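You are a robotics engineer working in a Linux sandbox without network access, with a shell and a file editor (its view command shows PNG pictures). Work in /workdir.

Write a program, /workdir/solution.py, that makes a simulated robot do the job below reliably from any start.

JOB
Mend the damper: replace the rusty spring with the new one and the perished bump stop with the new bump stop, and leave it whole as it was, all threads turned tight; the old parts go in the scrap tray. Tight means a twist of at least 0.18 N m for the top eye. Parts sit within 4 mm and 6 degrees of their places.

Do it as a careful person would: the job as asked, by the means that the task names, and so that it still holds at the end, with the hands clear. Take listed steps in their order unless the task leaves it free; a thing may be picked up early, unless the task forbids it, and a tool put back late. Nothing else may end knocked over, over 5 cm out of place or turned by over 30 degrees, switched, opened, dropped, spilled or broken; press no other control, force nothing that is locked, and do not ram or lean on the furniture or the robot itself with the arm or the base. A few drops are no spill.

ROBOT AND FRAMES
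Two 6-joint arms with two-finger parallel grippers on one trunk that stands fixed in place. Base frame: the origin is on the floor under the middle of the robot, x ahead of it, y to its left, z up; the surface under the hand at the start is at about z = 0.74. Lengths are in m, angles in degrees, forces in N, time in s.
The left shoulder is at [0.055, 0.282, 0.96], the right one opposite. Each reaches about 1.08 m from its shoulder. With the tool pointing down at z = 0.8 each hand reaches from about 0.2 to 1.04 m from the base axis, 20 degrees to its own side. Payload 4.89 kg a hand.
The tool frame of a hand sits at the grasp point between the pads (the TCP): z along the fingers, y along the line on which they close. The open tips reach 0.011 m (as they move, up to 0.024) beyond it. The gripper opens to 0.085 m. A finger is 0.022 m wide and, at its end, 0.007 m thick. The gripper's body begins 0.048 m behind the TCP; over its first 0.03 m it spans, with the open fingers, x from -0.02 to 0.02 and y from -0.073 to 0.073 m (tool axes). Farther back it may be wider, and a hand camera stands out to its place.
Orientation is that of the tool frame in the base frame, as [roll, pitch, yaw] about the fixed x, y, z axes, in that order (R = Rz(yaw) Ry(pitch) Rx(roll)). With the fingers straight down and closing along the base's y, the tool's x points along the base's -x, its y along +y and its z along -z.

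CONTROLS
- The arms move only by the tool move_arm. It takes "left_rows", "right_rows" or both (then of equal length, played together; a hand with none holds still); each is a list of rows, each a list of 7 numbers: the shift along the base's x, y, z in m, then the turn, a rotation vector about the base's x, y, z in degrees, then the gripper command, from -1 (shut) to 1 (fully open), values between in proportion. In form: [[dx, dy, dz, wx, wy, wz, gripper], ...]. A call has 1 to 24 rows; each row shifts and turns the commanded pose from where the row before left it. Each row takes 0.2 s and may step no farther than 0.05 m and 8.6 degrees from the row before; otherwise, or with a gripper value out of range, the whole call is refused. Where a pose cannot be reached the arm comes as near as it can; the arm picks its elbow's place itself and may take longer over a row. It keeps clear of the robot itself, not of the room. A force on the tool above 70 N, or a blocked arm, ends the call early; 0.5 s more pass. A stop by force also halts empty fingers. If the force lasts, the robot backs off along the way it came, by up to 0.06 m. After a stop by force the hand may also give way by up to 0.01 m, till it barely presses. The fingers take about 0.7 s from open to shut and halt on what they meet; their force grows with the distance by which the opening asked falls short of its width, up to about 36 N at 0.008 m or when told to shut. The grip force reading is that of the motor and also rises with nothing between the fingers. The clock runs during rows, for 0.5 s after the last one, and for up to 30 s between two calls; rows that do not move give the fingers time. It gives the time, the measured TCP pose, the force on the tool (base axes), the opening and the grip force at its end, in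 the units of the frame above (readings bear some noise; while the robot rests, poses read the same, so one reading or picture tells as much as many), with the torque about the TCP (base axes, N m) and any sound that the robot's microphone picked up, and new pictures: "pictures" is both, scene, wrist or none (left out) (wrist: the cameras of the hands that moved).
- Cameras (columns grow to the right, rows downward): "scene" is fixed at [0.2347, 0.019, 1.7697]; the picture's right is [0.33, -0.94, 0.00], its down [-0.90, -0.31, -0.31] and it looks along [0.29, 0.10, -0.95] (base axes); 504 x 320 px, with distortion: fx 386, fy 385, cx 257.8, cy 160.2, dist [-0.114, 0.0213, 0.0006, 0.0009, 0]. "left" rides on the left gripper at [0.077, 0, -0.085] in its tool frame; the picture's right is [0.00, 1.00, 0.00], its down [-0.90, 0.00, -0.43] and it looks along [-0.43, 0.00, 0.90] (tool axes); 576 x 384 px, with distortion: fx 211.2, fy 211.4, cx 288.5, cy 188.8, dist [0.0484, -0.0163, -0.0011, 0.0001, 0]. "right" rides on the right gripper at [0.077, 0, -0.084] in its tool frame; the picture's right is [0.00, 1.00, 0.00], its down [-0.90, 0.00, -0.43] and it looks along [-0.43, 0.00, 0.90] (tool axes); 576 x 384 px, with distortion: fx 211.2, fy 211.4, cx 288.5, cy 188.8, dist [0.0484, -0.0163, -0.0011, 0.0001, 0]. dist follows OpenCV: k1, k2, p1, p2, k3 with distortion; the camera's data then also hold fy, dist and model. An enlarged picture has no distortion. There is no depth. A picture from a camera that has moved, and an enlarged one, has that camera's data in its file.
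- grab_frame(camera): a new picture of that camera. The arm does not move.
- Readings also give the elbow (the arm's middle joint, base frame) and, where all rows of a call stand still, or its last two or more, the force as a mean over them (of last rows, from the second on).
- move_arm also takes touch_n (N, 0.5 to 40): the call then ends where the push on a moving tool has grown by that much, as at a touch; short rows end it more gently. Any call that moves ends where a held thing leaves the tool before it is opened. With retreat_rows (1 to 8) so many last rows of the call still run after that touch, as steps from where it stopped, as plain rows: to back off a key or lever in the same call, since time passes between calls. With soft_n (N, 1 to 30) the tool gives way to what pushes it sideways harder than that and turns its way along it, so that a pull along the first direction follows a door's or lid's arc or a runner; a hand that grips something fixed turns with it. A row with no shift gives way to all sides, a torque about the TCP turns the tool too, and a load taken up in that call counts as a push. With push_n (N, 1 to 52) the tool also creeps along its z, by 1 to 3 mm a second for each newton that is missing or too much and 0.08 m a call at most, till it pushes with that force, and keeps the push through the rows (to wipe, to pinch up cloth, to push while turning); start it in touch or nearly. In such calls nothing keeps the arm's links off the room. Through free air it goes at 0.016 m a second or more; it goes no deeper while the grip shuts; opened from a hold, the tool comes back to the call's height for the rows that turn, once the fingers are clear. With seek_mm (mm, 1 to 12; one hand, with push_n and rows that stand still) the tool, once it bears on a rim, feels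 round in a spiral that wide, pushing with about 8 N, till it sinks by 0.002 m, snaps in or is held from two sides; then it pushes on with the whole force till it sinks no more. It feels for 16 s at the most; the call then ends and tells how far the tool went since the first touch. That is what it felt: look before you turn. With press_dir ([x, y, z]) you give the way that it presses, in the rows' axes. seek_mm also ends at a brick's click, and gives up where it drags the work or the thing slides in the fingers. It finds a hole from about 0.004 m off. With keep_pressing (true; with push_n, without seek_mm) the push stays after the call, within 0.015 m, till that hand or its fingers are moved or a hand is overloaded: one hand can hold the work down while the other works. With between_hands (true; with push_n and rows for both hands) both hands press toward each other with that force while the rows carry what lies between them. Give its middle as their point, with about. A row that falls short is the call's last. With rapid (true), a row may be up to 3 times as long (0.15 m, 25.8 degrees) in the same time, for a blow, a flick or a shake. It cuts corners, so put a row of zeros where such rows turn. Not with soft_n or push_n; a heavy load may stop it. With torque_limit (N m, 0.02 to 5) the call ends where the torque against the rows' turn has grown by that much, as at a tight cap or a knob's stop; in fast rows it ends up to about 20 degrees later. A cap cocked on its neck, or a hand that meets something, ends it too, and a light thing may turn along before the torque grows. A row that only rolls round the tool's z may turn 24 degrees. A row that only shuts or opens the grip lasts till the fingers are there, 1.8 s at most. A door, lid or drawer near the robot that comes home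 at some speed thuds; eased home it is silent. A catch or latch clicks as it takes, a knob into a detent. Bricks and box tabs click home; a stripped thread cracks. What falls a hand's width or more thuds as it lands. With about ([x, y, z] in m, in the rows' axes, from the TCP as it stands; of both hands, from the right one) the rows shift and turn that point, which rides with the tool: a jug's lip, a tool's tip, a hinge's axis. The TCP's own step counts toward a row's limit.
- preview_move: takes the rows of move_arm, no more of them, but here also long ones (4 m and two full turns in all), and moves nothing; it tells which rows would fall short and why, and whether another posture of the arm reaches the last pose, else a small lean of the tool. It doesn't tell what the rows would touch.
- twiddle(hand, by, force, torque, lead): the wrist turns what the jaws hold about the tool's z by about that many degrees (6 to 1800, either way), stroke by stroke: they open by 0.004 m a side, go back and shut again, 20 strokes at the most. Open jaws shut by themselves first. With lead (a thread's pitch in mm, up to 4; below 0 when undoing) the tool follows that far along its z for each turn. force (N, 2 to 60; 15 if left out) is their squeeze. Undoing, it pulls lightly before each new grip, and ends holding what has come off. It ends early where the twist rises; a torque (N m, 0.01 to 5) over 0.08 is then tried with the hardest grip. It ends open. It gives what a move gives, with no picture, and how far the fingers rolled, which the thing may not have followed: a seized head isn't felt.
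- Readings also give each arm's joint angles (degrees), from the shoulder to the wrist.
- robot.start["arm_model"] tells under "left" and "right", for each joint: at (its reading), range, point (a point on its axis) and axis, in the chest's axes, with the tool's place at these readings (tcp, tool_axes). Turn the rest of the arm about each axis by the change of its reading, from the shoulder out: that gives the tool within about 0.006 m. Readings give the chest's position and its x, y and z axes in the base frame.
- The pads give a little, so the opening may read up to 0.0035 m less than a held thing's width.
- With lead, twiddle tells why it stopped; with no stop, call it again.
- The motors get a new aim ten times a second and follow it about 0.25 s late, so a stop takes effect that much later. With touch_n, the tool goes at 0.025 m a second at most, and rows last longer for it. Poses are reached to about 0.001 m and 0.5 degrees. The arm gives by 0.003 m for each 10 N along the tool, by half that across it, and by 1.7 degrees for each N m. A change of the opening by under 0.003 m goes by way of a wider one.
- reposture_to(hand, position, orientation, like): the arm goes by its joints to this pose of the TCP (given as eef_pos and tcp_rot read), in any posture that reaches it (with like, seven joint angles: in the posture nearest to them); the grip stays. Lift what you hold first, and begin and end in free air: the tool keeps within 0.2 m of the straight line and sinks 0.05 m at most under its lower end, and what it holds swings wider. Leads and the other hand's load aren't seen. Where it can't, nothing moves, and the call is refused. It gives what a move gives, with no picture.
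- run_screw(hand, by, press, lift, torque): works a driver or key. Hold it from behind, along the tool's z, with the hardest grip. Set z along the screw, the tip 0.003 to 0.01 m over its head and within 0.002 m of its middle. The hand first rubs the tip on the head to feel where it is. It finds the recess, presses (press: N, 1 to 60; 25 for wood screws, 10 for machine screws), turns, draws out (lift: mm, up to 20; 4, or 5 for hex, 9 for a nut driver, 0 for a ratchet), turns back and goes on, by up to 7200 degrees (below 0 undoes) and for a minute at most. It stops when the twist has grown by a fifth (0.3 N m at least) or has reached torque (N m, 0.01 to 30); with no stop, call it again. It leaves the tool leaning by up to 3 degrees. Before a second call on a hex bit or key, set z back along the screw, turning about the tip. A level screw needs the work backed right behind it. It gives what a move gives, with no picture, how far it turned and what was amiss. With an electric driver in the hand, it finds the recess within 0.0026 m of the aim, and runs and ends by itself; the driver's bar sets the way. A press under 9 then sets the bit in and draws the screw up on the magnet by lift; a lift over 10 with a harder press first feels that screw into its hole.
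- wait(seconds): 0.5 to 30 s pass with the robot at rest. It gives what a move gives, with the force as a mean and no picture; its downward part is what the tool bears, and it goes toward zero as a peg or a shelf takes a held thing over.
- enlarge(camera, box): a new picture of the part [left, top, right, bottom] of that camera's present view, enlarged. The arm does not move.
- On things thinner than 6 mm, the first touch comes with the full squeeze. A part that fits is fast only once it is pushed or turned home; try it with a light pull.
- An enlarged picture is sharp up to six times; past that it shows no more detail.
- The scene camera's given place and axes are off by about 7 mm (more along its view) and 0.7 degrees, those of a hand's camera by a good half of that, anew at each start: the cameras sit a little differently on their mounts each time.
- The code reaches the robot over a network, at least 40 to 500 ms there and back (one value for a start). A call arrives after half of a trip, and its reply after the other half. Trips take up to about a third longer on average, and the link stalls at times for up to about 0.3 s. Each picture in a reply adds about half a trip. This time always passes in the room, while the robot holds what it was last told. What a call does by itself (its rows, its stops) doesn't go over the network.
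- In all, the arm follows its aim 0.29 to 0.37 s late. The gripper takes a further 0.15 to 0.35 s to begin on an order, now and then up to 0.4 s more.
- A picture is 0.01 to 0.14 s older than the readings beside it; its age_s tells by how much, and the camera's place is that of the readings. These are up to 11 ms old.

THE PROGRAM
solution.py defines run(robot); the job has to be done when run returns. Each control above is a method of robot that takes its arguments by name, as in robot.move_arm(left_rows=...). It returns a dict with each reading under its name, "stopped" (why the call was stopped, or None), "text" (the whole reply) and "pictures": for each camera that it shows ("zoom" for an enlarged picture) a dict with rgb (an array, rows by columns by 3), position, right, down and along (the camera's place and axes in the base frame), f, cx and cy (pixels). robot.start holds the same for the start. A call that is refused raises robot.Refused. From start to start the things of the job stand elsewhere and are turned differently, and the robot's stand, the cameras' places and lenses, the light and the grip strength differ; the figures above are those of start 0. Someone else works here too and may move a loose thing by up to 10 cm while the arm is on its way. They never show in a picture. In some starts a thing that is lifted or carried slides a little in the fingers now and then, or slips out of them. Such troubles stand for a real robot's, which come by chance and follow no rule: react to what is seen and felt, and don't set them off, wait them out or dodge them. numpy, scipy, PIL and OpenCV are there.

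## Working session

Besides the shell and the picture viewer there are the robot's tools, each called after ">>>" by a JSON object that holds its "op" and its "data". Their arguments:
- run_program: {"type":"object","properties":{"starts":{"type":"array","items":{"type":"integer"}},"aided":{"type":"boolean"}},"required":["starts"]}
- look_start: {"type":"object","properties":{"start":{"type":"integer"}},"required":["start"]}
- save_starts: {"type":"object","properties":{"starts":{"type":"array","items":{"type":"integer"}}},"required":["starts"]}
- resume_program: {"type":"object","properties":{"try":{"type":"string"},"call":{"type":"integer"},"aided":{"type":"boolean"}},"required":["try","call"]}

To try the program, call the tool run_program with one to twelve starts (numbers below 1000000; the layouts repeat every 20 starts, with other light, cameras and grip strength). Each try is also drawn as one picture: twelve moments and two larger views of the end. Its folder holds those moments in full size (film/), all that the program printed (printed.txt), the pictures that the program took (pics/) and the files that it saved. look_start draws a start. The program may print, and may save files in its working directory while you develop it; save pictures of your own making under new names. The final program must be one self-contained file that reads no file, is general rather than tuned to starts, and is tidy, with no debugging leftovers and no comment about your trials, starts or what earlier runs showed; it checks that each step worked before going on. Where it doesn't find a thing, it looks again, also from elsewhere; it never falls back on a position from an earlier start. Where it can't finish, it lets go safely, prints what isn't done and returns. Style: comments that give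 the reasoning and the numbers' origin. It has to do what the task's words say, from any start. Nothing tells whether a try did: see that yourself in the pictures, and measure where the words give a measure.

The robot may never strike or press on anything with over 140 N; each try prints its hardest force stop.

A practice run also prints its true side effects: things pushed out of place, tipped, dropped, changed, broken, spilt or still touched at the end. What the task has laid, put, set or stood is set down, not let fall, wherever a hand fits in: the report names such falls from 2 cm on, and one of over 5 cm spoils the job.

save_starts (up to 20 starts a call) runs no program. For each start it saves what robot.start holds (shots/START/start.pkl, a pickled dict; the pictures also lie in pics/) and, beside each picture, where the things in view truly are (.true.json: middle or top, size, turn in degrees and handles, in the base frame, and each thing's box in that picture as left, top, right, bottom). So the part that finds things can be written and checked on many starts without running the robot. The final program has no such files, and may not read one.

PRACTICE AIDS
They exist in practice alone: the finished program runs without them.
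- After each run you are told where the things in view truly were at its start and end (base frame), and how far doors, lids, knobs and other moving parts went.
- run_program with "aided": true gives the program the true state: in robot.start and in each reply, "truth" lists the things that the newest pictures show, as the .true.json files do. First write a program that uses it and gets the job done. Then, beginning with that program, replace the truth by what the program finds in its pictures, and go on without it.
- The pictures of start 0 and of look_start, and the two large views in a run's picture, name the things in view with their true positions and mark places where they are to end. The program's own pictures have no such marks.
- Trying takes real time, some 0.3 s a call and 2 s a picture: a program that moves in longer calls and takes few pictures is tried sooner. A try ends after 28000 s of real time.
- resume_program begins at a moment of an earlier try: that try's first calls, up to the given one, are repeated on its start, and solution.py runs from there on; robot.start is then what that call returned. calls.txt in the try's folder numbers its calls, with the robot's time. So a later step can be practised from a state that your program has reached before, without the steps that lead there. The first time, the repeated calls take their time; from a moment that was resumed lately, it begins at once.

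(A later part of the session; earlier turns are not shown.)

```bash
cd /workdir && cat src/c*.py src/d*.py
```

```text
# --------------------------------------------------------------------------------------------
# One hand
# --------------------------------------------------------------------------------------------

WRIST = 0.242       # from the TCP back to where the last two joints' axes meet
ARM_RADIUS = 0.07   # covers the housings of the wrist's joints
CRUISE = 0.28       # over the bench; the fingertips then pass 20 mm over the eye
TILTS = (-60, 45)   # beyond these the hand's body or its camera meets the bench before a short part


@dataclass
class Grip:
    """A pose of the hand at a part, with the opening in which it comes or leaves."""
    place: np.ndarray
    yaw: float
    tilt: float
    opening: float
    cost: float = 0.0       # the clearance that is worth giving up to avoid it
    plain: bool = True      # the part can be delivered in this grip
    down_tilt: float = 0.0  # the tilt at which the part is to be set down again
    down_yaw: float = 90.0  # and the best yaw for that

    @property
    def axes(self):
        return aim(self.yaw, self.tilt)


class Load:
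    """A part as it sits in the fingers."""

    def __init__(self, part, grip):
        self.part, self.grip = part, grip
        self.pieces = [(piece - grip.place) @ grip.axes for piece in part.placed(part.pose)]
        self.middle = (part.pose[:3] - grip.place) @ grip.axes
        self.up = part.up @ grip.axes
        self.skin = (part.skin_at(part.pose) - grip.place) @ grip.axes
        self.length = np.linalg.norm(self.skin, axis=1).max()      # how far it may hang under the TCP

    def release(self, spot, floor, yaw, cost=0.0):
        """The grip in which its middle is over `spot` and it rests at the height `floor`."""
        axes = aim(yaw, self.grip.down_tilt)
        place = np.r_[spot[:2] - axes[:2] @ self.middle, floor - (np.vstack(self.pieces) @ axes[2]).min()]
        return Grip(place, yaw, self.grip.down_tilt, self.grip.opening - 0.004, cost)


class Hand:
    """Moves are planned from the last reading, so small errors of the arm do not add up."""

    def __init__(self, robot, side, bench):
        self.robot, self.side, self.bench = robot, side, bench
        self.mirror = 1 if side == "right" else -1
        self.shoulder = np.array([0.055, -0.282 * self.mirror])
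        # The last joint's +-175 degrees leave these yaws anywhere over this part of the bench.
        self.least_yaw, self.most_yaw = sorted((-120 * self.mirror, 168 * self.mirror))
        self.mount = np.r_[np.zeros(6), np.ones(3)]
        self.reference = None   # one calibrated view, with the hand's place and axes then
        self.axis = None        # the damper's axis as this arm reads it
        self.load = None
        self.model = {name: np.array(value) for name, value in robot.start["arm_model"][side].items()}
        self.note(robot.start)
        self.opening = self.width

    # ---- Moving ----

    @property
    def cruise(self):
        """The height at which the fingers pass over the eye, and their load over the rod."""
        return self.bench.z + max(CRUISE, ROD_TOP + 0.01 + SLIDE + (self.load.length if self.load else 0))

    def note(self, reply):
        self.place = np.array(reply[self.side + "_eef_pos"])
        self.axes = Rotation.from_euler("xyz", reply[self.side + "_tcp_rot"], degrees=True).as_matrix()
        self.width = reply[self.side + "_grip_width"]
        self.twist = reply[self.side + "_torque"][2]
        middle = (self.least_yaw + self.most_yaw) / 2
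        self.yaw = middle + wrap(np.degrees(np.arctan2(-self.axes[0, 1], self.axes[1, 1])) - middle)
        self.tilt = np.degrees(np.arctan2(self.axes[:, 2] @ heading(self.yaw), -self.axes[2, 2]))

    def yaws(self, yaw=0.0, period=15):
        """The yaws within the wrist's range that differ from `yaw` by a multiple of `period`."""
        return np.arange(self.least_yaw + (yaw - self.least_yaw) % period, self.most_yaw, period)

    def with_jaws(self, rows):
        command = min(1.0, 2 * self.opening / 0.085 - 1)
        return {self.side + "_rows": [[*map(float, row), float(command)] for row in rows]}

    def play(self, rows, **options):
        """Run rows of shifts and turns. True if a touch or a torque limit ended them."""
        for first in range(0, len(rows), 24):
            reply = self.robot.move_arm(**self.with_jaws(rows[first:first + 24]), **options)
            self.note(reply)
            stopped = reply["stopped"] or ""
            if self.load and ("left the tool" in stopped or self.width < 0.012):    # no part is that thin
                part, self.load = self.load.part, None
                raise Setback(f"the {part.name} slipped out of the fingers")
            if stopped and (not options or "passed its limit" in stopped):
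                raise Setback(f"the {self.side} hand was stopped: {stopped}")
            if stopped:
                return True
        return False

    def rows_through(self, poses, step, turn):
        """Rows from here through the poses (place, yaw, tilt), with the jaws level all the way."""
        rows, axes = [], self.axes
        poses = [np.r_[pose] for pose in ((self.place, self.yaw, self.tilt), *poses)]
        for start, end in zip(poses, poses[1:]):
            change = end - start
            count = int(max(np.linalg.norm(change[:3]) / step, np.linalg.norm(change[3:]) / turn)) + 1
            for pose in np.linspace(start, end, count + 1)[1:]:
                before, axes = axes, aim(*pose[3:])
                turned = Rotation.from_matrix(axes @ before.T).as_rotvec(degrees=True)
                rows.append(np.r_[change[:3] / count, turned])
        return rows

    def above(self, place, z):
        """The point at height z nearest to a place that the arm reaches with the fingers down."""
        reach = 0.77 - 0.45 * (z - 1.02)        # from the joints' ranges, less a margin
        way = place[:2] - self.shoulder
        return np.r_[self.shoulder + way * min(1, reach / np.linalg.norm(way)), z]

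    def serves(self, place):
        """Whether the hand gets over a place with ease, and without crowding the other arm."""
        return apart(self.above(place, self.cruise), place) < 0.001 and place[1] * self.mirror < 0.2

    def route(self, place, yaw, tilt):
        """Up, across at the cruising height with the fingers down, and only there into the tilt.
        Straight up, the arm is sure to get only as high as it was when it came empty."""
        z = self.cruise
        return [(np.r_[self.place[:2], max(self.bench.z + CRUISE, self.place[2])], self.yaw, self.tilt),
                (self.above(self.place, max(z, self.place[2])), self.yaw, 0),
                (self.above(place, z), yaw, 0), (np.r_[place[:2], z], yaw, tilt)]

    def go(self, place, yaw, tilt=0.0, by=()):
        """Move through free air; a last, still row lets the arm catch up."""
        for poses in (by, ()):
            self.play(self.rows_through([*poses, (place, yaw, tilt)], 0.04, 7) + [np.zeros(6)])
            if np.linalg.norm(self.place - place) < 0.006 and np.hypot(self.yaw - yaw, self.tilt - tilt) < 3:
                return
        raise Setback(f"the {self.side} hand cannot reach {np.round(place, 3).tolist()}")

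    def travel(self, place, yaw, tilt=0.0):
        """Go to the cruising height over a place."""
        *by, end = self.route(place, yaw, tilt)
        self.go(*end, by=by)

    def rest(self):
        """Go beside the job, clear of the other arm."""
        place = [0.36, -0.46 * self.mirror]
        if apart(self.place, place) > 0.01:
            self.travel(place, 0)

    def can_reach(self, grip):
        if apart(grip.place - 0.2 * grip.axes[:, 2], self.shoulder) > 0.87:     # the wrist is too far
            return False
        poses = self.route(grip.place, grip.yaw, grip.tilt) + [(grip.place, grip.yaw, grip.tilt)]
        preview = self.robot.preview_move(**self.with_jaws(self.rows_through(poses, 0.2, 45)))
        return "fall short" not in preview["text"]

    def arm_clearance(self, points, grip):
        """The least distance of forearm and wrist from the points and the bench, with the hand in a grip."""
        model = self.model
        back = np.array([[0], [WRIST]])

        def chain(turns):
            """The joints, the TCP and the middle of the wrist after these turns, in radians."""
            joints = np.vstack([model["point"], model["tcp"] - back * model["tool_axes"][2]])
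            for number in reversed(range(len(turns))):
                turn = Rotation.from_rotvec(turns[number] * model["axis"][number])
                joints[number + 1:] = turn.apply(joints[number + 1:] - joints[number]) + joints[number]
            return joints + self.robot.start["chest position"]

        goal = grip.place - back * grip.axes[:, 2]
        turns = least_squares(lambda turns: np.r_[(chain(turns)[-2:] - goal).ravel(), 1e-3 * turns], np.zeros(6)).x
        joints = chain(turns)[[3, 4, 5, -1]]            # from the elbow on
        joints[1] += 0.04 * (joints[1] - joints[0])     # the forearm's housing goes on for 15 mm
        middles = np.linspace(joints[:-1], joints[1:], 20).reshape(-1, 3)
        over_bench = middles[:, 2].min() - self.bench.z - 0.008     # the model is good to 6 mm
        return min(KDTree(middles).query(points)[0].min(), over_bench) - ARM_RADIUS

    def settle(self, place, yaw, tilt=0.0):
        """Work off the arm's backlash; the gain under 1 keeps it from hunting."""
        for _ in range(3):
            turn = Rotation.from_matrix(aim(yaw, tilt) @ self.axes.T).as_rotvec(degrees=True)
            if np.abs(place - self.place).max() < 0.0005 and np.abs(turn).max() < 0.4:
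                return
            self.play([0.7 * np.r_[place - self.place, turn]])

    def to_height(self, z, step=0.04, **options):
        """Move straight up or down. True if a touch ended it."""
        count = int(abs(z - self.place[2]) / step) + 1
        return self.play([np.r_[UP * (z - self.place[2]) / count, 0, 0, 0]] * count, **options)

    def feel_to(self, z, force=3):
        """The same, slowly; 3 N is five times the noise of the force reading."""
        return self.to_height(z, 0.005, touch_n=force)

    def lift(self, z):
        """Slowly up. False if it is held back again and again by 15 N."""
        return not all(self.feel_to(z, 15) for _ in range(3))

    def roll(self, angle, rise=0.0, step=22.5, **options):
        """Turn a hand that points down by `angle` of yaw. True if the torque limit ended it."""
        count = int(abs(angle) / step) + 1
        return self.play([np.r_[UP * rise, -self.axes[:, 2] * angle] / count] * count, **options)

    def seek(self):
        """Feel round for the hole with the part that bears on a rim."""
        self.play([np.zeros(6)] * 3, push_n=8, seek_mm=5)

    def jaws(self, opening):
        """Set the opening; 0 grips. Opening lets go of the load."""
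        self.opening = opening
        if opening:
            self.load = None
        self.play([np.zeros(6)])

    # ---- Looking ----

    def in_front(self):
        """The fingers and their load, which hide the bench from the camera."""
        pieces = finger_outline(self.width) + (self.load.pieces if self.load else [])
        return [piece @ self.axes.T + self.place for piece in pieces]

    def calibrate(self, centre):
        """Six looks at a place, turned about all three axes so that each error of the mount shows.
        Returns the views, and the points in space that they share."""
        shots = []
        self.travel(centre - [0.04, 0, 0], 0)
        for x, y, z, yaw, tilt in ((-0.05, 0, 0.38, 0, 0), (-0.06, 0.08, 0.31, -10, 20),
                                   (-0.04, 0.05, 0.32, -65, 0), (-0.05, 0, 0.31, 0, -18),
                                   (-0.04, -0.06, 0.32, 65, 0), (-0.06, -0.1, 0.31, 10, 20)):
            self.go(centre + [x, y * self.mirror, z], yaw * self.mirror, tilt)
            shots.append((self.robot.grab_frame(camera=self.side)["pictures"][self.side], self.in_front()))
        self.mount, points = find_mount([picture for picture, _ in shots])
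        views = [View(picture, self.mount, fingers) for picture, fingers in shots]
        self.reference = (views[-1], self.place, self.axes)
        return views, points

    def look(self, box=None):
        """The camera's whole view, or a box of it enlarged."""
        if box is None:
            picture = self.robot.grab_frame(camera=self.side)["pictures"][self.side]
        else:
            picture = self.robot.enlarge(camera=self.side, box=box)["pictures"]["zoom"]
        return View(picture, self.mount, self.in_front())

    def look_at(self, place, reach):
        """A view enlarged so far that the ball of this reach round a place fills it."""
        view, origin, axes = self.reference
        ball = place[:3] + reach * np.array([euler(yaw, pitch)[:, 2]
                                             for yaw in range(0, 360, 30) for pitch in (60, 90)])
        size = np.array(view.seen.shape[::-1])
        pixels = np.clip(view.project((ball - self.place) @ self.axes @ axes.T + origin), 0, size)
        half = size / 2 * max((np.ptp(pixels, axis=0) / size).max(), 1 / 6)     # sharp up to six times
        middle = np.clip((pixels.min(0) + pixels.max(0)) / 2, half, size - half)
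        return self.look([int(round(edge)) for edge in np.r_[middle - half, middle + half]])

    def look_closely(self, thing):
        return self.look_at(thing.pose, np.hypot(thing.radius, thing.height / 2) + 0.015)

    def vantage_points(self, place):
        """Go to two poses, a quarter turn apart, from which a place lies clear of the fingers."""
        for yaw in sorted((-45, 45), key=lambda yaw: abs(yaw - self.yaw)):
            spot = np.maximum(place[:2] - 0.03 * heading(yaw)[:2], [0.33, -1])
            self.travel(self.above(spot, self.cruise), yaw)
            yield

    # ---- Gripping ----

    def grips_on(self, part):
        """The ways to take a loose part. In any but a plain one it has to be set down again first."""
        yaw, pitch, spin = part.pose[3:]
        pinch = part.pose[:3] + axis_of(part.pose) * (min(part.hold, 0.7 * part.height) - part.height / 2)
        skin = part.skin_at(part.pose)
        floor = np.vstack(part.placed(part.pose))[:, 2].min()
        is_round = pitch % 180 == 0 and not part.keyed
        for turned, tilt in itertools.product(self.yaws(0 if is_round else yaw), range(-45, 46, 15)):
            axes = aim(turned, tilt)
            if pitch == 0 and tilt == 0:
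                place = np.r_[pinch[:2], floor + part.hold]
            else:
                place = pinch - 0.012 * axes[:, 2]
                tips = fingertip(part.width) * -axes[2, 2] + 0.011 * abs(axes[2, 0])
                place[2] = max(place[2], floor + 0.002 + tips)
            local = (skin - place) @ axes
            width = 2 * np.abs(local[np.abs(local[:, 0]) < 0.02, 1]).max(initial=0.009)
            to_foot = 0 if is_round else wrap(turned - yaw - 180)
            cost, plain, down_tilt, down_yaw = self.sequel(part, to_foot, tilt)
            for room in (0.022, 0.012):
                if width + room < 0.085:
                    extra = (0.022 - room) / 4 + 2e-5 * abs(turned - self.yaw) + 3e-5 * abs(tilt)
                    yield Grip(place, turned, tilt, width + room, cost + extra, plain, down_tilt, down_yaw)

    def sequel(self, part, to_foot, tilt):
        """What a grip is good for, as the last four fields of a Grip. `to_foot` is the angle between
        the hand's heading and the way in which a lying part's foot points."""
        pitch, skew = part.pose[4], abs(wrap(to_foot, 180))
        square = skew < 1
        if part.worn and (square or part.height < 0.03) or square and pitch == tilt == 0:
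            return 0.0, True, tilt, 90 * self.mirror
        if pitch == 0:
            return 0.008 + 1e-4 * min(skew, 90 - skew), False, tilt, 90 * self.mirror
        # Heading for its foot, the hand rights a part by tilting back; heading for its top, forward.
        # What is upside down is laid on its side, and righted at the next grip.
        upright = tilt - pitch if abs(to_foot) < 90 else tilt + pitch
        down_tilt = np.clip(upright, *TILTS)
        if square and (abs(upright - down_tilt) < 5 or pitch == 180 and tilt == 30):
            # Tilted far, the arm reaches the bench only with the fingers pointing away from the robot.
            return 0.008 + 3e-5 * abs(upright - down_tilt), False, down_tilt, 160 * self.mirror * (down_tilt < 0)
        # Otherwise it is laid down as it is, in the open, with its foot pointing away.
        return 0.02 + 1e-4 * min(skew, 90 - skew), False, tilt, 90 * round(to_foot / 90)


# --------------------------------------------------------------------------------------------
# What is where
# --------------------------------------------------------------------------------------------

class Bench:
    """The things of the job with their poses, and the obstacles round them."""

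    def __init__(self):
        self.z = BENCH          # set by touch before anything is gripped
        self.parts = make_parts()
        self.tray, self.plate, self.damper = make_fixtures()
        self.card = None        # its face as x = card @ (1, y, height over the bench)
        self.front = 0.0        # x of the bench's near edge
        self.first_views = []   # the bench as it was at the start, less the loose things of this job
        self.clutter = self.open_cells = np.zeros((0, 2))
        self.failed = []        # grips that met something or missed

    def known(self, but=None):
        return [thing for thing in (*self.parts, self.tray, self.plate, self.damper)
                if thing.pose is not None and thing is not but]

    def loose(self):
        return [thing for thing in self.known() if thing is self.tray or not self.on_rod(thing)]

    def under(self, place):
        return np.r_[place[:2], self.z]

    def seated(self, part, yaw=0.0):
        return part.resting(self.damper.pose, self.z + part.seat, yaw)

    def on_rod(self, part):
        return part.pose is not None and apart(part.pose, self.damper.pose) < 0.005

    def in_tray(self, part):
        return self.tray.spans(part.skin_at(part.pose), 0.002).all()

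    def floor(self, place):
        if self.tray.spans(place):
            return self.z + TRAY_FLOOR
        return self.z + (self.plate.height if self.plate.spans(place) else 0)

    def out_of_bounds(self, points):
        """Whether points lie before the bench's near edge or behind the card."""
        back = np.inf if self.card is None else self.card[0] + self.card[1] * points[..., 1]
        return (points[..., 0] < self.front) | (points[..., 0] > back)

    # ---- Finding things ----

    def evidence(self, thing, views):
        """The views' evidence on a thing, less the floor, the card and the other things, which may
        hide it or look like it. Tray and plate do neither."""
        others = [piece for other in self.known(thing) if other not in (self.tray, self.plate)
                  for piece in other.placed(other.pose)]

        def hidden(view):
            rows, columns = np.indices(view.seen.shape)
            with_shadows = ndimage.maximum_filter(view.outline(others), view.pixels(0.01))
            return with_shadows | self.out_of_bounds(view.on_level(columns, rows, self.z))

        return Evidence(thing, views, hidden)

    def poses(self, evidence, places):
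        """Poses near the places, with their qualities, but none of what was there from the start."""
        thing = evidence.thing
        before = Evidence(thing, self.first_views)

        def allowed(pose):
            # A part's two ends look much alike, so what is known of them outweighs the pictures.
            return (pose[0] > self.front and apart(pose, self.damper.pose) > 0.028
                    and axis_of(pose) @ thing.up > -0.5 and before.quality(pose) < 0.25)

        return evidence.search(places, (lambda _: self.z) if thing is self.tray else self.floor, thing.rests, allowed)

    def candidates(self, thing, views, near, reach, least):
        """The likely poses of a loose thing within reach of a place, one for each spot."""
        evidence = self.evidence(thing, views)
        heights = {thing.height / 2, thing.radius} if thing.rests else {thing.height / 2}
        places = [place for height in heights for place in evidence.blobs(self.z + height)
                  if apart(place, near) < reach]
        found = []
        for pose, quality in self.poses(evidence, places):
            if quality > least and all(apart(pose, other) > 0.025 for other in found):
                found.append(pose)
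        return found

    def verify(self, thing, views):
        """Fit a thing afresh, in any way that it can rest, where it should be. False if it isn't there."""
        found = self.poses(self.evidence(thing, views), [thing.pose])
        among_others = apart(thing.pose, self.damper.pose) > OWN_AREA      # which offer more chance fits
        if not found or found[0][1] < SEEN + 0.1 * among_others or apart(found[0][0], thing.pose) > 0.02:
            return False
        thing.pose = found[0][0]
        thing.up = axis_of(thing.pose) * (axis_of(thing.pose) @ thing.up > 0.7)
        return True

    def in_place(self, thing, views):
        """False if the views speak against a thing being where it was last seen."""
        evidence = self.evidence(thing, views)
        pose = evidence.settle(thing.pose, pull=0.02)
        return apart(pose, thing.pose) < 0.006 and evidence.quality(pose, unseen=1.0) > FAINT

    def doubtful(self, views, place, but=None):
        """The loose things round a place that seem to have been moved."""
        return [thing for thing in self.loose() if thing is not but
                and apart(thing.pose, place) < 0.16 + thing.radius and not self.in_place(thing, views)]

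    def refresh(self, views, place):
        """Follow the things round a place that a falling part has pushed or toppled."""
        for thing in self.doubtful(views, place):
            thing.pose = next(iter(self.candidates(thing, views, thing.pose, MOVED, SEEN)), thing.pose)

    # ---- The surroundings ----

    def fit_card(self, points):
        """The plane through the calibration's points behind the damper."""
        x, y, z = (points - self.under(self.damper.pose)).T
        points = points[(x > 0.08) & (np.abs(y) < 0.25) & (z > 0.02) & (z < 0.3)]
        if len(points) > 50:
            terms = np.c_[np.ones(len(points)), points[:, 1], points[:, 2] - self.z]
            self.card = np.linalg.lstsq(terms, points[:, 0], rcond=None)[0]
            for scale in (0.02, 0.003):
                self.card = least_squares(lambda card: terms @ card - points[:, 0], self.card,
                                          loss="cauchy", f_scale=scale).x

    def map_clutter(self, views):
        """Note the places that no view shows as bare bench and no known thing accounts for."""
        steps = np.arange(-0.6, 0.6, 0.005)
        cells = np.stack(np.meshgrid(steps, steps, [0.0]), -1)[:, :, 0] + self.under(self.damper.pose)
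        bare = np.any([view.sample(colour_share(view.rgb, "bare") * view.seen, cells) > 0.5 for view in views], 0)
        for thing in (*self.loose(), self.plate):
            bare |= thing.spans(cells, 0.008)
        # Seams and the mats' edges are thinner than two cells; of the rest the rims are enough.
        blocked = ndimage.binary_opening(~bare, np.ones((2, 2)))
        self.clutter = cells[blocked & ~ndimage.binary_erosion(blocked)][:, :2]
        self.open_cells = cells[~blocked][:, :2]
        self.front = np.percentile(self.open_cells[:, 0], 3)    # a few cells of the floor look like bench
        for view in views:
            view.seen &= ~view.outline([piece for thing in self.known(self.damper) if thing is not self.plate
                                        for piece in thing.placed(thing.pose)])
        self.first_views = views

    def obstacles(self, but, around):
        """Points on everything within the hand's sweep round a place, except one thing."""
        groups = [thing.skin_at(thing.pose) for thing in self.known(but)]
        # The loose things of the neighbouring jobs are up to 35 mm high.
        groups += [np.c_[self.clutter, np.full(len(self.clutter), self.z + height)] for height in (0.008, 0.03)]
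        if self.card is not None:
            y, z = (axis.ravel() for axis in np.meshgrid(self.damper.pose[1] + np.arange(-0.3, 0.3, 0.012),
                                                         np.arange(0, 0.27, 0.012)))
            groups.append(np.c_[self.card[0] + self.card[1] * y + self.card[2] * z, y, self.z + z])
        points = np.vstack(groups)
        return points[np.hypot(*(points[:, :2] - around[:2]).T) < 0.45]

    def way_out(self, part):
        """The yaw in which a step of 30 mm gains a part the most room."""
        obstacles = KDTree(self.obstacles(part, part.pose))
        skin = part.skin_at(part.pose)
        return min(range(0, 360, 15),
                   key=lambda yaw: np.exp(-obstacles.query(skin + 0.03 * heading(yaw))[0] / 0.02).sum())

    def free_spots(self, load, hands):
        """Four new places for a load that these hands reach, on the first one's side, the roomiest first."""
        # Tilted to right a part, an arm meets the robot's body within 0.4 of its shoulder. 0.09 of
        # room lets the hand down at any yaw, 0.15 also tilted.
        least, enough = (0, 0.09) if load.grip.plain else (0.4, 0.15)
        spots = self.open_cells[::3]
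        x, y = (spots - self.damper.pose[:2]).T
        spots = spots[(-0.2 < x) & (x < 0.08) & (np.abs(y) < 0.28) & (y * hands[0].mirror < 0.05)]
        spots = spots[[all(hand.serves(spot) for hand in hands) and apart(spot, hands[0].shoulder) > least
                       and self.floor(spot) == self.z for spot in spots]]
        room = KDTree(self.obstacles(load.part, self.damper.pose)[:, :2]).query(spots)[0]
        # With enough room, near the damper and far from the bench's front edge is better.
        x, y = (spots - self.damper.pose[:2]).T
        chosen = []
        for spot in spots[np.argsort(0.1 * (np.hypot(x, y) - np.minimum(x, 0)) - np.minimum(room, enough))]:
            if len(chosen) < 4 and all(apart(spot, other) > 0.05 for other in chosen + load.part.past[-2:]):
                chosen.append(spot)
        return chosen

    def choose(self, hand, part, grips):
        """The cheapest of the grips that has room for the hand and its load and is within reach."""
        grips = sorted(grips, key=lambda grip: grip.cost)
        points = self.obstacles(part, grips[0].place) if grips else None

        def mark(grip):
            """Lower is better. 15 mm is all the room that is of use; with none, a guarded try is
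            the last resort. Each failure at a place asks for more room there."""
            near = points[np.hypot(*(points - grip.place)[:, :2].T) < 0.3]
            room = min(0.015, hand_clearance(near, grip.place, grip.axes, grip.opening))
            if hand.load:
                shadow = KDTree((hand.load.skin @ grip.axes.T + grip.place)[:, :2])
                room = shadow.query(near[:, :2], distance_upper_bound=0.02)[0].min(initial=room + 0.003) - 0.003
            failures = [abs(grip.yaw - bad.yaw) + 2 * abs(grip.tilt - bad.tilt) < 25
                        for bad in self.failed if apart(bad.place, grip.place) < 0.02]
            if room < 0.005 * len(failures) - 0.004:
                return np.inf
            return grip.cost - room + 0.05 * (room < 0.001) + 0.005 * len(failures) + 0.03 * sum(failures)

        # A grip's mark is never below its cost less 0.015, so most need not be worked out.
        queue = [(grip.cost - 0.015, number, False) for number, grip in enumerate(grips)]
        while queue:
            value, number, worked_out = heapq.heappop(queue)
            if not worked_out:
                heapq.heappush(queue, (mark(grips[number]), number, True))
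            elif value < np.inf and hand.arm_clearance(points, grips[number]) > 0 and hand.can_reach(grips[number]):
                return grips[number]
        raise NoRoom(f"the {hand.side} hand has no room for the {part.name}")
```

```bash
cd /workdir && sed -n 1,290p src/e*.py
```

```text
# --------------------------------------------------------------------------------------------
# The job
# --------------------------------------------------------------------------------------------

LEAD = 0.00125      # of the eye's thread
TURNS = 4           # from the first bite of that thread to snug
TRIES = 16          # for one part; righting one that has fallen takes up to five
BEYOND = 0.007      # a move that is to end in a touch aims this much farther; the arm can fall 3 mm short


class Job:
    def __init__(self, robot):
        self.bench = Bench()
        self.eye, self.shroud, self.guide, self.old_spring, self.old_stop, self.spring, self.stop = self.bench.parts
        self.stack = (self.stop, self.spring, self.guide, self.shroud, self.eye)       # when mended, from below
        self.right, self.left = Hand(robot, "right", self.bench), Hand(robot, "left", self.bench)
        self.eye_yaw = None     # as it was found
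        self.restarts = 2       # of the eye's thread that are left
        self.missed_at = None   # the last place where a part seemed to be gone as the hand came down

    def steps(self):
        """The right arm does not reach the whole tray, so the left one does the scrapping."""
        right, left = self.right, self.left
        steps = [("find the damper and the parts", self.survey)]
        steps += [(f"take off the {part.name}", partial(self.move, right, part, self.park))
                  for part in (self.eye, self.shroud, self.guide)]
        steps += [(f"lay the {part.name} in the tray", partial(self.move, left, part, self.scrap))
                  for part in (self.old_spring, self.old_stop)]
        steps += [(f"fit the {part.name}", partial(self.move, right, part, self.fit)) for part in self.stack[:-1]]
        return steps + [("screw the top eye tight", partial(self.move, right, self.eye, self.screw_on)),
                        ("check the tray", self.check_tray)]

    def other(self, hand):
        return self.left if hand is self.right else self.right

    # ---- The survey ----

    def survey(self):
        bench, right = self.bench, self.right
        self.left.rest()
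        self.find_damper()
        for hand in (self.left, right):
            self.other(hand).rest()
            views, points = hand.calibrate(bench.under(bench.damper.pose))
            self.measure_axis(hand)
        self.eye_yaw = self.eye.pose[3]
        excess = self.feel_top(right, self.eye, 0.02)
        if excess is None:
            raise Trouble("the top eye is not where the pictures show it")
        bench.z += excess
        self.place_stack(right.axis, self.eye_yaw)
        bench.fit_card(points)
        for thing in (bench.tray, self.spring, self.stop):
            thing.pose = next(iter(bench.candidates(thing, views, bench.damper.pose, OWN_AREA, SEEN)), None)
            self.find(right, thing)
        bench.map_clutter(views)

    def place_stack(self, axis, yaw):
        """The base plate's long side runs along the eye's flats."""
        bench = self.bench
        for fixture in (bench.plate, bench.damper):
            fixture.pose = fixture.resting(axis, bench.z, yaw)
        for part in (self.eye, self.shroud, self.guide, self.old_spring, self.old_stop):
            part.pose = bench.seated(part, yaw)

    def find_damper(self):
        """The shroud is the only blue thing at its height; the card's pictures fit one view at most."""
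        floor, views = self.bench.z + self.shroud.seat, []
        for x in (0.5, 0.62, 0.38):
            for y in (-0.12, 0.08):
                self.right.go(np.array([x, y, 1.12]), 0)
                views.append(self.right.look())
            evidence = Evidence(self.shroud, views)
            for pose, _ in evidence.search(list(evidence.blobs(floor + self.shroud.height / 2)), lambda _: floor):
                if sum(Evidence(self.shroud, [view]).quality(pose) > SEEN for view in views) > 1:
                    return self.place_stack(pose, 0.0)
        raise Trouble("the damper is not to be seen")

    def sight_eye(self, hand, yaw):
        """The pose of the eye on the rod, seen from straight above; the camera is 77 mm behind the
        TCP. Where that shows nothing, it is looked for from either side."""
        eye = self.eye
        for turned, back in ((yaw, 0.077), (yaw + 25, 0.04), (yaw - 25, 0.04)):
            hand.travel(hand.above(eye.pose[:3] + back * heading(turned), hand.cruise), turned)
            evidence = Evidence(eye, [hand.look_closely(eye)])
            pose, quality = evidence.search([eye.pose], lambda _: eye.pose[2] - eye.height / 2)[0]
            if quality > SEEN:
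                return pose
        raise Trouble("the top eye is not to be seen")

    def measure_axis(self, hand):
        """Two looks from opposite sides cancel what error the camera's mount has left. Each arm
        measures for itself, since their readings differ by about 1 mm."""
        self.eye.pose = first = self.sight_eye(hand, -90 * hand.mirror)
        second = self.sight_eye(hand, 90 * hand.mirror)
        hand.axis = (first + second)[:2] / 2
        self.place_stack(hand.axis, first[3] + wrap(second[3] - first[3], 180) / 2)

    # ---- Finding a part again ----

    def viewer(self, hand, place):
        """The hand that is to look at a place, with the other one out of its way."""
        if not hand.load and not hand.serves(place):
            hand = min(self.right, self.left, key=lambda hand: apart(place, hand.shoulder))
        self.other(hand).rest()
        return hand

    def confirm(self, hand, thing):
        hand = self.viewer(hand, thing.pose)
        return self.bench.verify(thing, [hand.look_closely(thing) for _ in hand.vantage_points(thing.pose)])

    def search(self, hand, thing, places):
        """Look closely where a loose thing should be, then round the places. True once it is found."""
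        bench, before = self.bench, thing.pose
        if before is not None and self.confirm(hand, thing):
            return True
        for place in map(bench.under, places):
            thing.pose = None
            viewer = self.viewer(hand, place)
            views = [viewer.look_at(place, 0.19) for _ in viewer.vantage_points(place)]
            bench.refresh(views, place)
            # A small thing is a blur in these views, so even a poor fit earns a close look.
            for pose in bench.candidates(thing, views, place, 0.25, FAINT)[:3]:
                thing.pose = pose
                if self.confirm(hand, thing):
                    return True
        thing.pose = before
        return False

    def find(self, hand, thing, near=None):
        """Search the whole bench, beginning where the thing was last."""
        near = next(place for place in (near, thing.pose, hand.place) if place is not None)
        grid = [self.bench.damper.pose[:2] + [x, y] for x in (0.04, -0.22) for y in np.linspace(-0.54, 0.54, 5)]
        if not self.search(hand, thing, [near] + sorted(grid, key=partial(apart, near))):
            raise Trouble(f"the {thing.name} is not to be found")

    def approach(self, hand, part, grips):
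        """Choose among the grips and go over that one, making sure that all round it is as it was."""
        grip = self.bench.choose(hand, part, grips)
        hand.opening = 0 if hand.load else grip.opening
        self.other(hand).rest()
        hand.travel(grip.place, grip.yaw, grip.tilt)
        for thing in self.bench.doubtful([hand.look()], grip.place, but=part):
            before = thing.pose
            if self.search(hand, thing, [before]) and apart(before, thing.pose) > 0.008:
                raise Setback(f"the {thing.name} has been moved")
            self.other(hand).rest()
            hand.travel(grip.place, grip.yaw, grip.tilt)
        return grip

    def feel_top(self, hand, part, depth):
        """By how much the fingertips find the top of a part on the rod higher than it should be.
        None if they find nothing down to `depth` below that."""
        opening = 0 if part is self.eye else max(0.016, part.width - 0.014)     # astride the 8 mm rod
        z = self.bench.z + part.seat + part.height + fingertip(opening)
        self.other(hand).rest()
        if apart(hand.place, hand.axis) > 0.004 or abs(hand.tilt) > 3:
            hand.travel(hand.axis, hand.yaw)
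        hand.to_height(max(hand.place[2], z + 0.03))
        hand.jaws(opening)
        hand.settle(np.r_[hand.axis, hand.place[2]], hand.yaw)
        excess = hand.place[2] - z if hand.feel_to(z - depth) else None
        hand.to_height(hand.place[2] + 0.02)
        return excess

    def feel_on_rod(self, hand, part):
        """Set a part's pose by feel if it is on the rod. True if it is down on its seat."""
        # Without the shroud the fingertips go 2.4 mm deeper, without the guide 9 mm, and without
        # any other part 20 mm or more. On the stop's dome they slip down by 4 mm.
        slack = {self.shroud: 0.0015, self.guide: 0.0045}.get(part, 0.01)
        excess = self.feel_top(hand, part, slack + BEYOND)
        if excess is None or excess < -slack:
            part.pose, part.up = None, np.zeros(3)
            return False
        part.pose = self.bench.seated(part, hand.yaw) + [0, 0, max(excess, 0), 0, 0, 0]
        part.up = UP * (excess < 0.002)
        return excess < 0.002

    def feel_way_up(self, hand, part):
        """Tell by touch which end of a standing part is up."""
        place = part.pose[:3] + UP * (part.height / 2 + fingertip(part.probe))
        grip = self.approach(hand, part, [Grip(place, yaw, 0, part.probe, 2e-5 * abs(yaw)) for yaw in hand.yaws()])
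        self.lower(hand, grip, place[2] + 0.01)
        part.up = UP if hand.feel_to(place[2] - 0.005, 2) else -UP
        self.find(hand, part)

    # ---- Taking ----

    def move(self, hand, part, deliver, alone=False):
        """Take a part from wherever it is and deliver it; after a setback, go on from where it is then."""
        setback, moved = None, []
        for attempt in range(TRIES):
            try:
                if setback:
                    self.back_off(hand, part)
                    if isinstance(setback, NoRoom):
                        self.make_room(hand, part, moved)
                    setback = None
                if not hand.load and part.pose is None and self.recover(hand, part) and deliver == self.fit:
                    return
                if not hand.load and not (deliver == self.screw_on and self.bench.on_rod(part)):
                    if attempt and deliver in (self.fit, self.screw_on):
                        self.check_under(hand, part)
                    self.take(hand, part)
                if hand.load and not hand.load.grip.plain and deliver != self.park:
                    self.park(hand, part)
                elif deliver(hand, part):
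                    return
            except Setback as error:
                if isinstance(error, NoRoom) and (alone or hand.load):
                    raise
                print(f"Going on after a setback: {error}.")
                setback = error
        raise Trouble(f"the {part.name} could not be put in its place")

    def back_off(self, hand, part):
        """Raise the hand; what is caught on the rod stays there."""
        if hand.load and hand.place[2] < hand.cruise - 0.01 and not hand.lift(hand.cruise):
            hand.load = None
        if not hand.load:
            hand.jaws(hand.opening or max(hand.width, part.width) + 0.012)
            hand.lift(max(hand.place[2], hand.cruise))

    def recover(self, hand, part):
        """Find a lost part: it may have fallen on the rod, or bounced far. True if it is on its seat."""
        place = hand.place
        seated = self.feel_on_rod(hand, part)
        if part.pose is None:
            self.find(hand, part, place)
        elif part is self.eye:
            part.pose[3] = self.sight_eye(hand, 0)[3]
        return seated

    def check_under(self, hand, part):
        """Make sure of the part on which another is to rest; a falling one may knock it off the rod."""
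        under = dict(zip(self.stack[1:], self.stack)).get(part)
        if under and not self.bench.on_rod(part) and not self.feel_on_rod(hand, under):
            self.move(hand, under, self.fit)

    def make_room(self, hand, part, moved):
        """Let the other hand fetch a part, move away one that crowds it, or else drag it.
        `moved` holds the parts that have been moved for its sake already."""
        bench, other = self.bench, self.other(hand)
        crowding = sorted((thing for thing in bench.loose() if thing not in (part, bench.tray)
                           and apart(thing.pose, part.pose) < 0.06 + (thing.height + part.height) / 2),
                          key=lambda thing: apart(thing.pose, part.pose))
        for thing, helper in [(part, other), *itertools.product(crowding, (hand, other))]:
            try:
                if thing not in moved and (thing is part or self.confirm(helper, thing)):    # it may lie under it
                    self.move(helper, thing, self.park, alone=True)
                    return moved.append(thing)
            except NoRoom:
                if helper.load:
                    raise Trouble(f"there is no room to set the {thing.name} down")
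        self.drag(self.viewer(hand, part.pose), part)

    def drag(self, hand, part):
        """Draw a part into the open with the shut fingertips on its top. One that rolls goes half
        as far as they do, and so stays under their 22 mm."""
        self.find(hand, part)
        yaw, skin = self.bench.way_out(part), part.skin_at(part.pose)
        top = skin[skin[:, 2] > skin[:, 2].max() - 0.001].mean(axis=0)
        place = top + UP * fingertip(0) - 0.008 * heading(yaw)
        self.bench.failed.clear()
        grip = self.approach(hand, part, [
            Grip(place, turned, tilt, 0, 4e-4 * abs(tilt) + 1e-4 * abs(wrap(turned - yaw, 180)))
            for turned in hand.yaws(yaw, 30) for tilt in (0, -20, 20)])
        self.lower(hand, grip, place[2] + 0.035)     # it may lean on the tray's rim
        if hand.feel_to(place[2] - BEYOND, 2):
            hand.play([np.r_[0.004 * heading(yaw), 0, 0, 0]] * 8, push_n=3)
        hand.to_height(hand.place[2] + 0.02, 0.005)

    def grasp(self, hand, part):
        """Shut the fingers on a part, and return the grip."""
        on_rod = self.bench.on_rod(part)
        grip = self.reach_to_rod(hand, part) if on_rod else self.reach_to_bench(hand, part)
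        hand.jaws(0)
        # The pads give by up to 3.5 mm.
        exact = grip.plain and not part.pose[4]
        least, most = (part.width - 0.005, part.width + 0.003) if exact else (0.012, grip.opening - 0.005)
        if not least < hand.width < most:
            self.bench.failed.append(grip)
            hand.opening = grip.opening
            part.pose, part.up = None if on_rod else part.pose, np.zeros(3)
            raise Setback(f"the fingers closed to {1000 * hand.width:.0f} mm on the {part.name}")
        return grip

    def take(self, hand, part):
        """Grip a part and lift it clear of the rod or of its neighbours."""
        on_rod = self.bench.on_rod(part)
```

```bash
cd /workdir && sed -n 290,560p src/e*.py
```

```text
        on_rod = self.bench.on_rod(part)
        grip = self.grasp(hand, part)
        grip.plain &= part.probe is None or part.up.any()
        load = Load(part, grip)
        if on_rod and part is self.eye:
            self.unscrew(hand)
        part.past.append(grip.place)
        part.pose, hand.load = None, load
        if not hand.lift(self.bench.z + ROD_TOP + load.length if on_rod else hand.place[2] + 0.04):
            raise Setback(f"the {part.name} is stuck")

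    def reach_to_rod(self, hand, part):
        self.other(hand).rest()
        part.pose[:2] = hand.axis
        foot = part.pose[:3] - UP * part.height / 2
        if part is self.old_spring:
            # From the robot's side, so that a quarter turn lays it flat. 83 mm above its foot, the
            # hand passes over the new spring on the bench.
            grips = [Grip(foot + 0.083 * UP - 0.012 * aim(yaw, -65)[:, 2], yaw, -65, part.width + 0.02, down_tilt=25)
                     for yaw in (-165, -150, -135, -120)]
        else:
            yaws = [wrap(part.pose[3] + 10, 180) - 10] if part.keyed else hand.yaws()
            grips = [Grip(foot + part.hold * UP, yaw, 0, part.width + 0.02, down_yaw=90 * hand.mirror)
                     for yaw in sorted(yaws, key=lambda yaw: abs(yaw - hand.yaw))]
        grip = next((grip for grip in grips if hand.can_reach(grip)), None)
        if grip is None:
            raise Trouble(f"the {part.name} is out of reach")
        hand.opening = grip.opening
        hand.travel(grip.place, grip.yaw, grip.tilt)
        self.lower(hand, grip)
        return grip

    def reach_to_bench(self, hand, part):
        """Bring the open fingers round a loose part, which may be moved away at any moment."""
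        self.find(hand, part)
        grip = self.approach(hand, part, hand.grips_on(part))
        # If it is found again where a picture has just missed it, a reflection has misled that picture.
        misled = self.missed_at is not None and apart(part.pose, self.missed_at) < 0.004
        for z in (part.skin_at(part.pose)[:, 2].max() + 0.06, None):
            self.lower(hand, grip, z)
            if not misled and not self.bench.in_place(part, [hand.look_closely(part)]):
                self.missed_at = part.pose
                raise Setback(f"the {part.name} is no longer where it was")
        return grip

    def lower(self, hand, grip, z=None):
        """Straight down to a grip, or to the height z over it: fast while above all that is loose."""
        place = np.r_[grip.place[:2], grip.place[2] if z is None else z]
        hanging = hand.load.length + SLIDE if hand.load else fingertip(0)
        safe = max(self.bench.z + self.spring.height + 0.01 + hanging, grip.place[2] + 0.06, place[2])
        if hand.place[2] > safe + 0.02:
            hand.to_height(safe)
        hand.settle(np.r_[place[:2], hand.place[2]], grip.yaw, grip.tilt)
        if hand.feel_to(place[2]) and hand.place[2] > place[2] + 0.002:
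            self.bench.failed.append(grip)
            raise Setback(f"the {hand.side} hand met something {1000 * (hand.place[2] - grip.place[2]):.0f} mm early")
        if z is None:
            hand.settle(place, grip.yaw, grip.tilt)

    # ---- Putting down ----

    def set_down(self, hand, part, grips):
        """Lower the load till it bears, let go, and see how it has come to rest."""
        grip = self.approach(hand, part, grips)
        self.lower(hand, grip, grip.place[2] + SLIDE)
        if not hand.feel_to(grip.place[2] - 0.012, 2):
            self.bench.failed.append(grip)
            raise Setback(f"the {part.name} found nothing to rest on")
        part.pose = np.r_[grip.place + grip.axes @ hand.load.middle, 0, 0, 0]
        part.up = grip.axes @ hand.load.up
        hand.jaws(grip.opening)
        hand.to_height(hand.place[2] + 0.05, 0.01)
        self.find(hand, part)

    def park(self, hand, part):
        """Put the load on a free spot that the hand which needs it next can reach."""
        load = hand.load
        spots = self.bench.free_spots(load, [self.left if part.worn else self.right, hand])
        self.set_down(hand, part, [
            load.release(spot, self.bench.z, yaw, 0.002 * rank + 4e-5 * abs(wrap(yaw - load.grip.down_yaw)))
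            for rank, spot in enumerate(spots) for yaw in hand.yaws()])
        if part.probe is not None and part.pose[4] % 180 == 0 and not part.up.any():
            self.feel_way_up(hand, part)
        return True

    def scrap(self, hand, part):
        """Lay the load in the tray: the spring toward the near end, which leaves the far one free."""
        bench, tray = self.bench, self.bench.tray
        along = wrap(tray.pose[3], 180)
        if part is self.old_spring:
            spots, yaws = [(-0.025, 0), (-0.01, 0), (0.01, 0)], hand.yaws(along, 180)
        else:
            spots = itertools.product((0.07, 0.08, -0.075, 0.035, -0.035, 0), (0, -0.02, 0.02))
            yaws = hand.yaws(along, 90)
        self.set_down(hand, part, [
            hand.load.release(tray.pose[:3] + euler(along) @ [x, y, 0], bench.z + TRAY_FLOOR, yaw,
                              1e-4 * rank + 2e-5 * abs(yaw))
            for rank, (x, y) in enumerate(spots) for yaw in yaws])
        return bench.in_tray(part)

    def check_tray(self):
        self.find(self.left, self.bench.tray)
        for part in (self.old_spring, self.old_stop):
            self.find(self.left, part)
            if not self.bench.in_tray(part):
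                self.move(self.left, part, self.scrap)

    def thread_on(self, hand, part, yaw, seeks=3):
        """Lower the load on to the rod, feeling round for its hole where it bears too early.
        Returns by how much it has stayed short of its seat."""
        seat = hand.load.release(hand.axis, self.bench.z + part.seat, yaw).place
        start = seat + UP * (ROD_TOP - part.seat + SLIDE)
        hand.travel(start, yaw)
        hand.settle(start, yaw)
        hand.feel_to(seat[2] - BEYOND)
        for _ in range(seeks):
            if hand.place[2] > seat[2] + 0.0015:
                hand.seek()
                hand.feel_to(seat[2] - BEYOND)
        return hand.place[2] - seat[2]

    def fit(self, hand, part):
        """Put the load on the rod, and feel that its top is as high as it should be."""
        # On the rod's tip a part is short by all of the rod above its seat; less is a slide in the fingers.
        if self.thread_on(hand, part, 90) > 0.55 * (ROD_TOP - part.seat):
            hand.load.grip.plain, hand.load.up = False, np.zeros(3)
            raise Setback(f"the {part.name} did not go on the rod")
        part.pose = self.bench.seated(part)
        hand.jaws(part.width + 0.016)
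        return self.feel_on_rod(hand, part)

    # ---- The eye's thread ----

    def regrip_eye(self, hand, yaw):
        """Let go of the eye, turn the hand back to `yaw` and take it again."""
        place = np.r_[hand.axis, self.eye.pose[2] - self.eye.height / 2 + self.eye.hold]
        hand.jaws(0.045)                # clears the ring's corners
        hand.roll(yaw - hand.yaw)
        hand.go(place, yaw)
        hand.settle(place, yaw)
        hand.jaws(0)
        if abs(hand.width - self.eye.width) > 0.004:
            self.eye.pose, hand.opening = None, 0.045
            raise Setback("the fingers missed the top eye's flats")

    def follow_eye(self, hand, yaw):
        """Note the turn that the hand has given the eye since it stood at `yaw`."""
        self.eye.pose[2] = max(self.eye.pose[2] + LEAD * (hand.yaw - yaw) / 360, self.bench.seated(self.eye)[2])
        self.eye.pose[3] = hand.yaw

    def comes_off(self, hand):
        """A pull of 5 mm: about 15 N on an eye that its thread holds, which gives by 1 mm at most."""
        z = hand.place[2]
        hand.play([np.r_[UP * 0.005, 0, 0, 0]])
        if hand.place[2] > z + 0.002:
            return True
        hand.play([np.r_[UP * -0.005, 0, 0, 0]])
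        return False

    def unscrew(self, hand):
        """Half turns, since the eye can be held only by its flats."""
        for stroke in range(4 * TURNS):
            yaw = hand.yaw
            if stroke == 0:
                hand.roll(24, step=4)   # slowly while it is tight
            hand.roll(90 - hand.yaw, LEAD * (90 - yaw) / 360)
            self.follow_eye(hand, yaw)
            if self.comes_off(hand):
                return
            self.regrip_eye(hand, -90)
        raise Trouble("the top eye does not come off")

    def start_thread(self, hand, eye, yaw):
        """Set the eye on the rod and give it half a turn; a pull then tells whether it has bitten.
        Feeling round comes second, since it would strain the thread of an eye that is on already."""
        for seeks in (0, 1):
            self.thread_on(hand, eye, yaw, seeks)
            self.turn_in(hand, yaw - 180)
            if not self.comes_off(hand):
                hand.load = None
                eye.pose = self.bench.seated(eye, hand.yaw) + [0, 0, (TURNS - 0.5) * LEAD, 0, 0, 0]
                return
        hand.load.grip.plain = False
        raise Setback("the top eye's thread did not bite")

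    def screw_on(self, hand, eye):
        # The thread bites at any angle. It is snug (0.1 N m) after whole turns and as tight as it
        # was (0.36 N m) 24 degrees later, so from this yaw the eye ends facing as it did.
        start = np.clip(114 + wrap(self.eye_yaw + 24 - 114, 180), 105, 160)
        if hand.load:
            self.start_thread(hand, eye, start)
        else:
            self.grasp(hand, eye)
        snug = False
        for _ in range(4 * TURNS):
            if snug and self.tighten(hand):
                break
            if hand.yaw < start - 170:
                self.regrip_eye(hand, hand.yaw + 180)
            yaw = hand.yaw
            snug = self.turn_in(hand, start - 180)
            self.follow_eye(hand, yaw)
        else:
            raise Trouble("the top eye does not get tight")
        hand.jaws(0.045)
        seated = self.feel_on_rod(hand, eye)
        # A thread that bites late leaves the eye facing another way; 6 degrees are allowed.
        if seated and abs(wrap(hand.yaw - self.eye_yaw, 180)) > 4.5 and self.restarts:
            self.restarts -= 1
            self.take(hand, eye)
            return False
        return seated

    def turn_in(self, hand, yaw):
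        """One stroke under a light push. True if the eye has come snug."""
        return hand.roll(yaw - hand.yaw, step=15.5, push_n=4, torque_limit=0.1) or hand.twist > 0.1

    def tighten(self, hand):
        """Turn on in small steps, to well over the 0.18 N m asked and short of the 0.85 N m at which
        the flats force the fingers open."""
        while hand.yaw > hand.least_yaw:
            hand.roll(-2.5)
            facing = wrap(hand.yaw - self.eye_yaw, 180) < 1.5
            if hand.twist > (0.3 if facing else 0.55):
                print(f"The top eye is tightened to {hand.twist:.2f} N m.")
                return True
        return False

    # ---- The end ----

    def withdraw(self):
        """Set down what is still held and take both hands away."""
        for hand in (self.right, self.left):
            try:
                if hand.load:
                    hand.travel(self.bench.free_spots(hand.load, [hand])[0], hand.yaw)
                    hand.feel_to(self.bench.z)
                hand.jaws(min(hand.width + 0.02, 0.085))
                hand.rest()
            except (Trouble, hand.robot.Refused) as error:
                print(f"While drawing back: {error}.")


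def run(robot):
    job = Job(robot)
    steps = job.steps()
    try:
        while steps:
            steps[0][1]()
            steps.pop(0)
        print("The damper is mended and the old parts are in the tray.")
    except Exception as error:      # whatever the cause, the hands have to let go and draw back
        print(f"Stopped: {error}.")
        print("Not done: " + "; ".join(name for name, _ in steps) + ".")
    job.withdraw()
```

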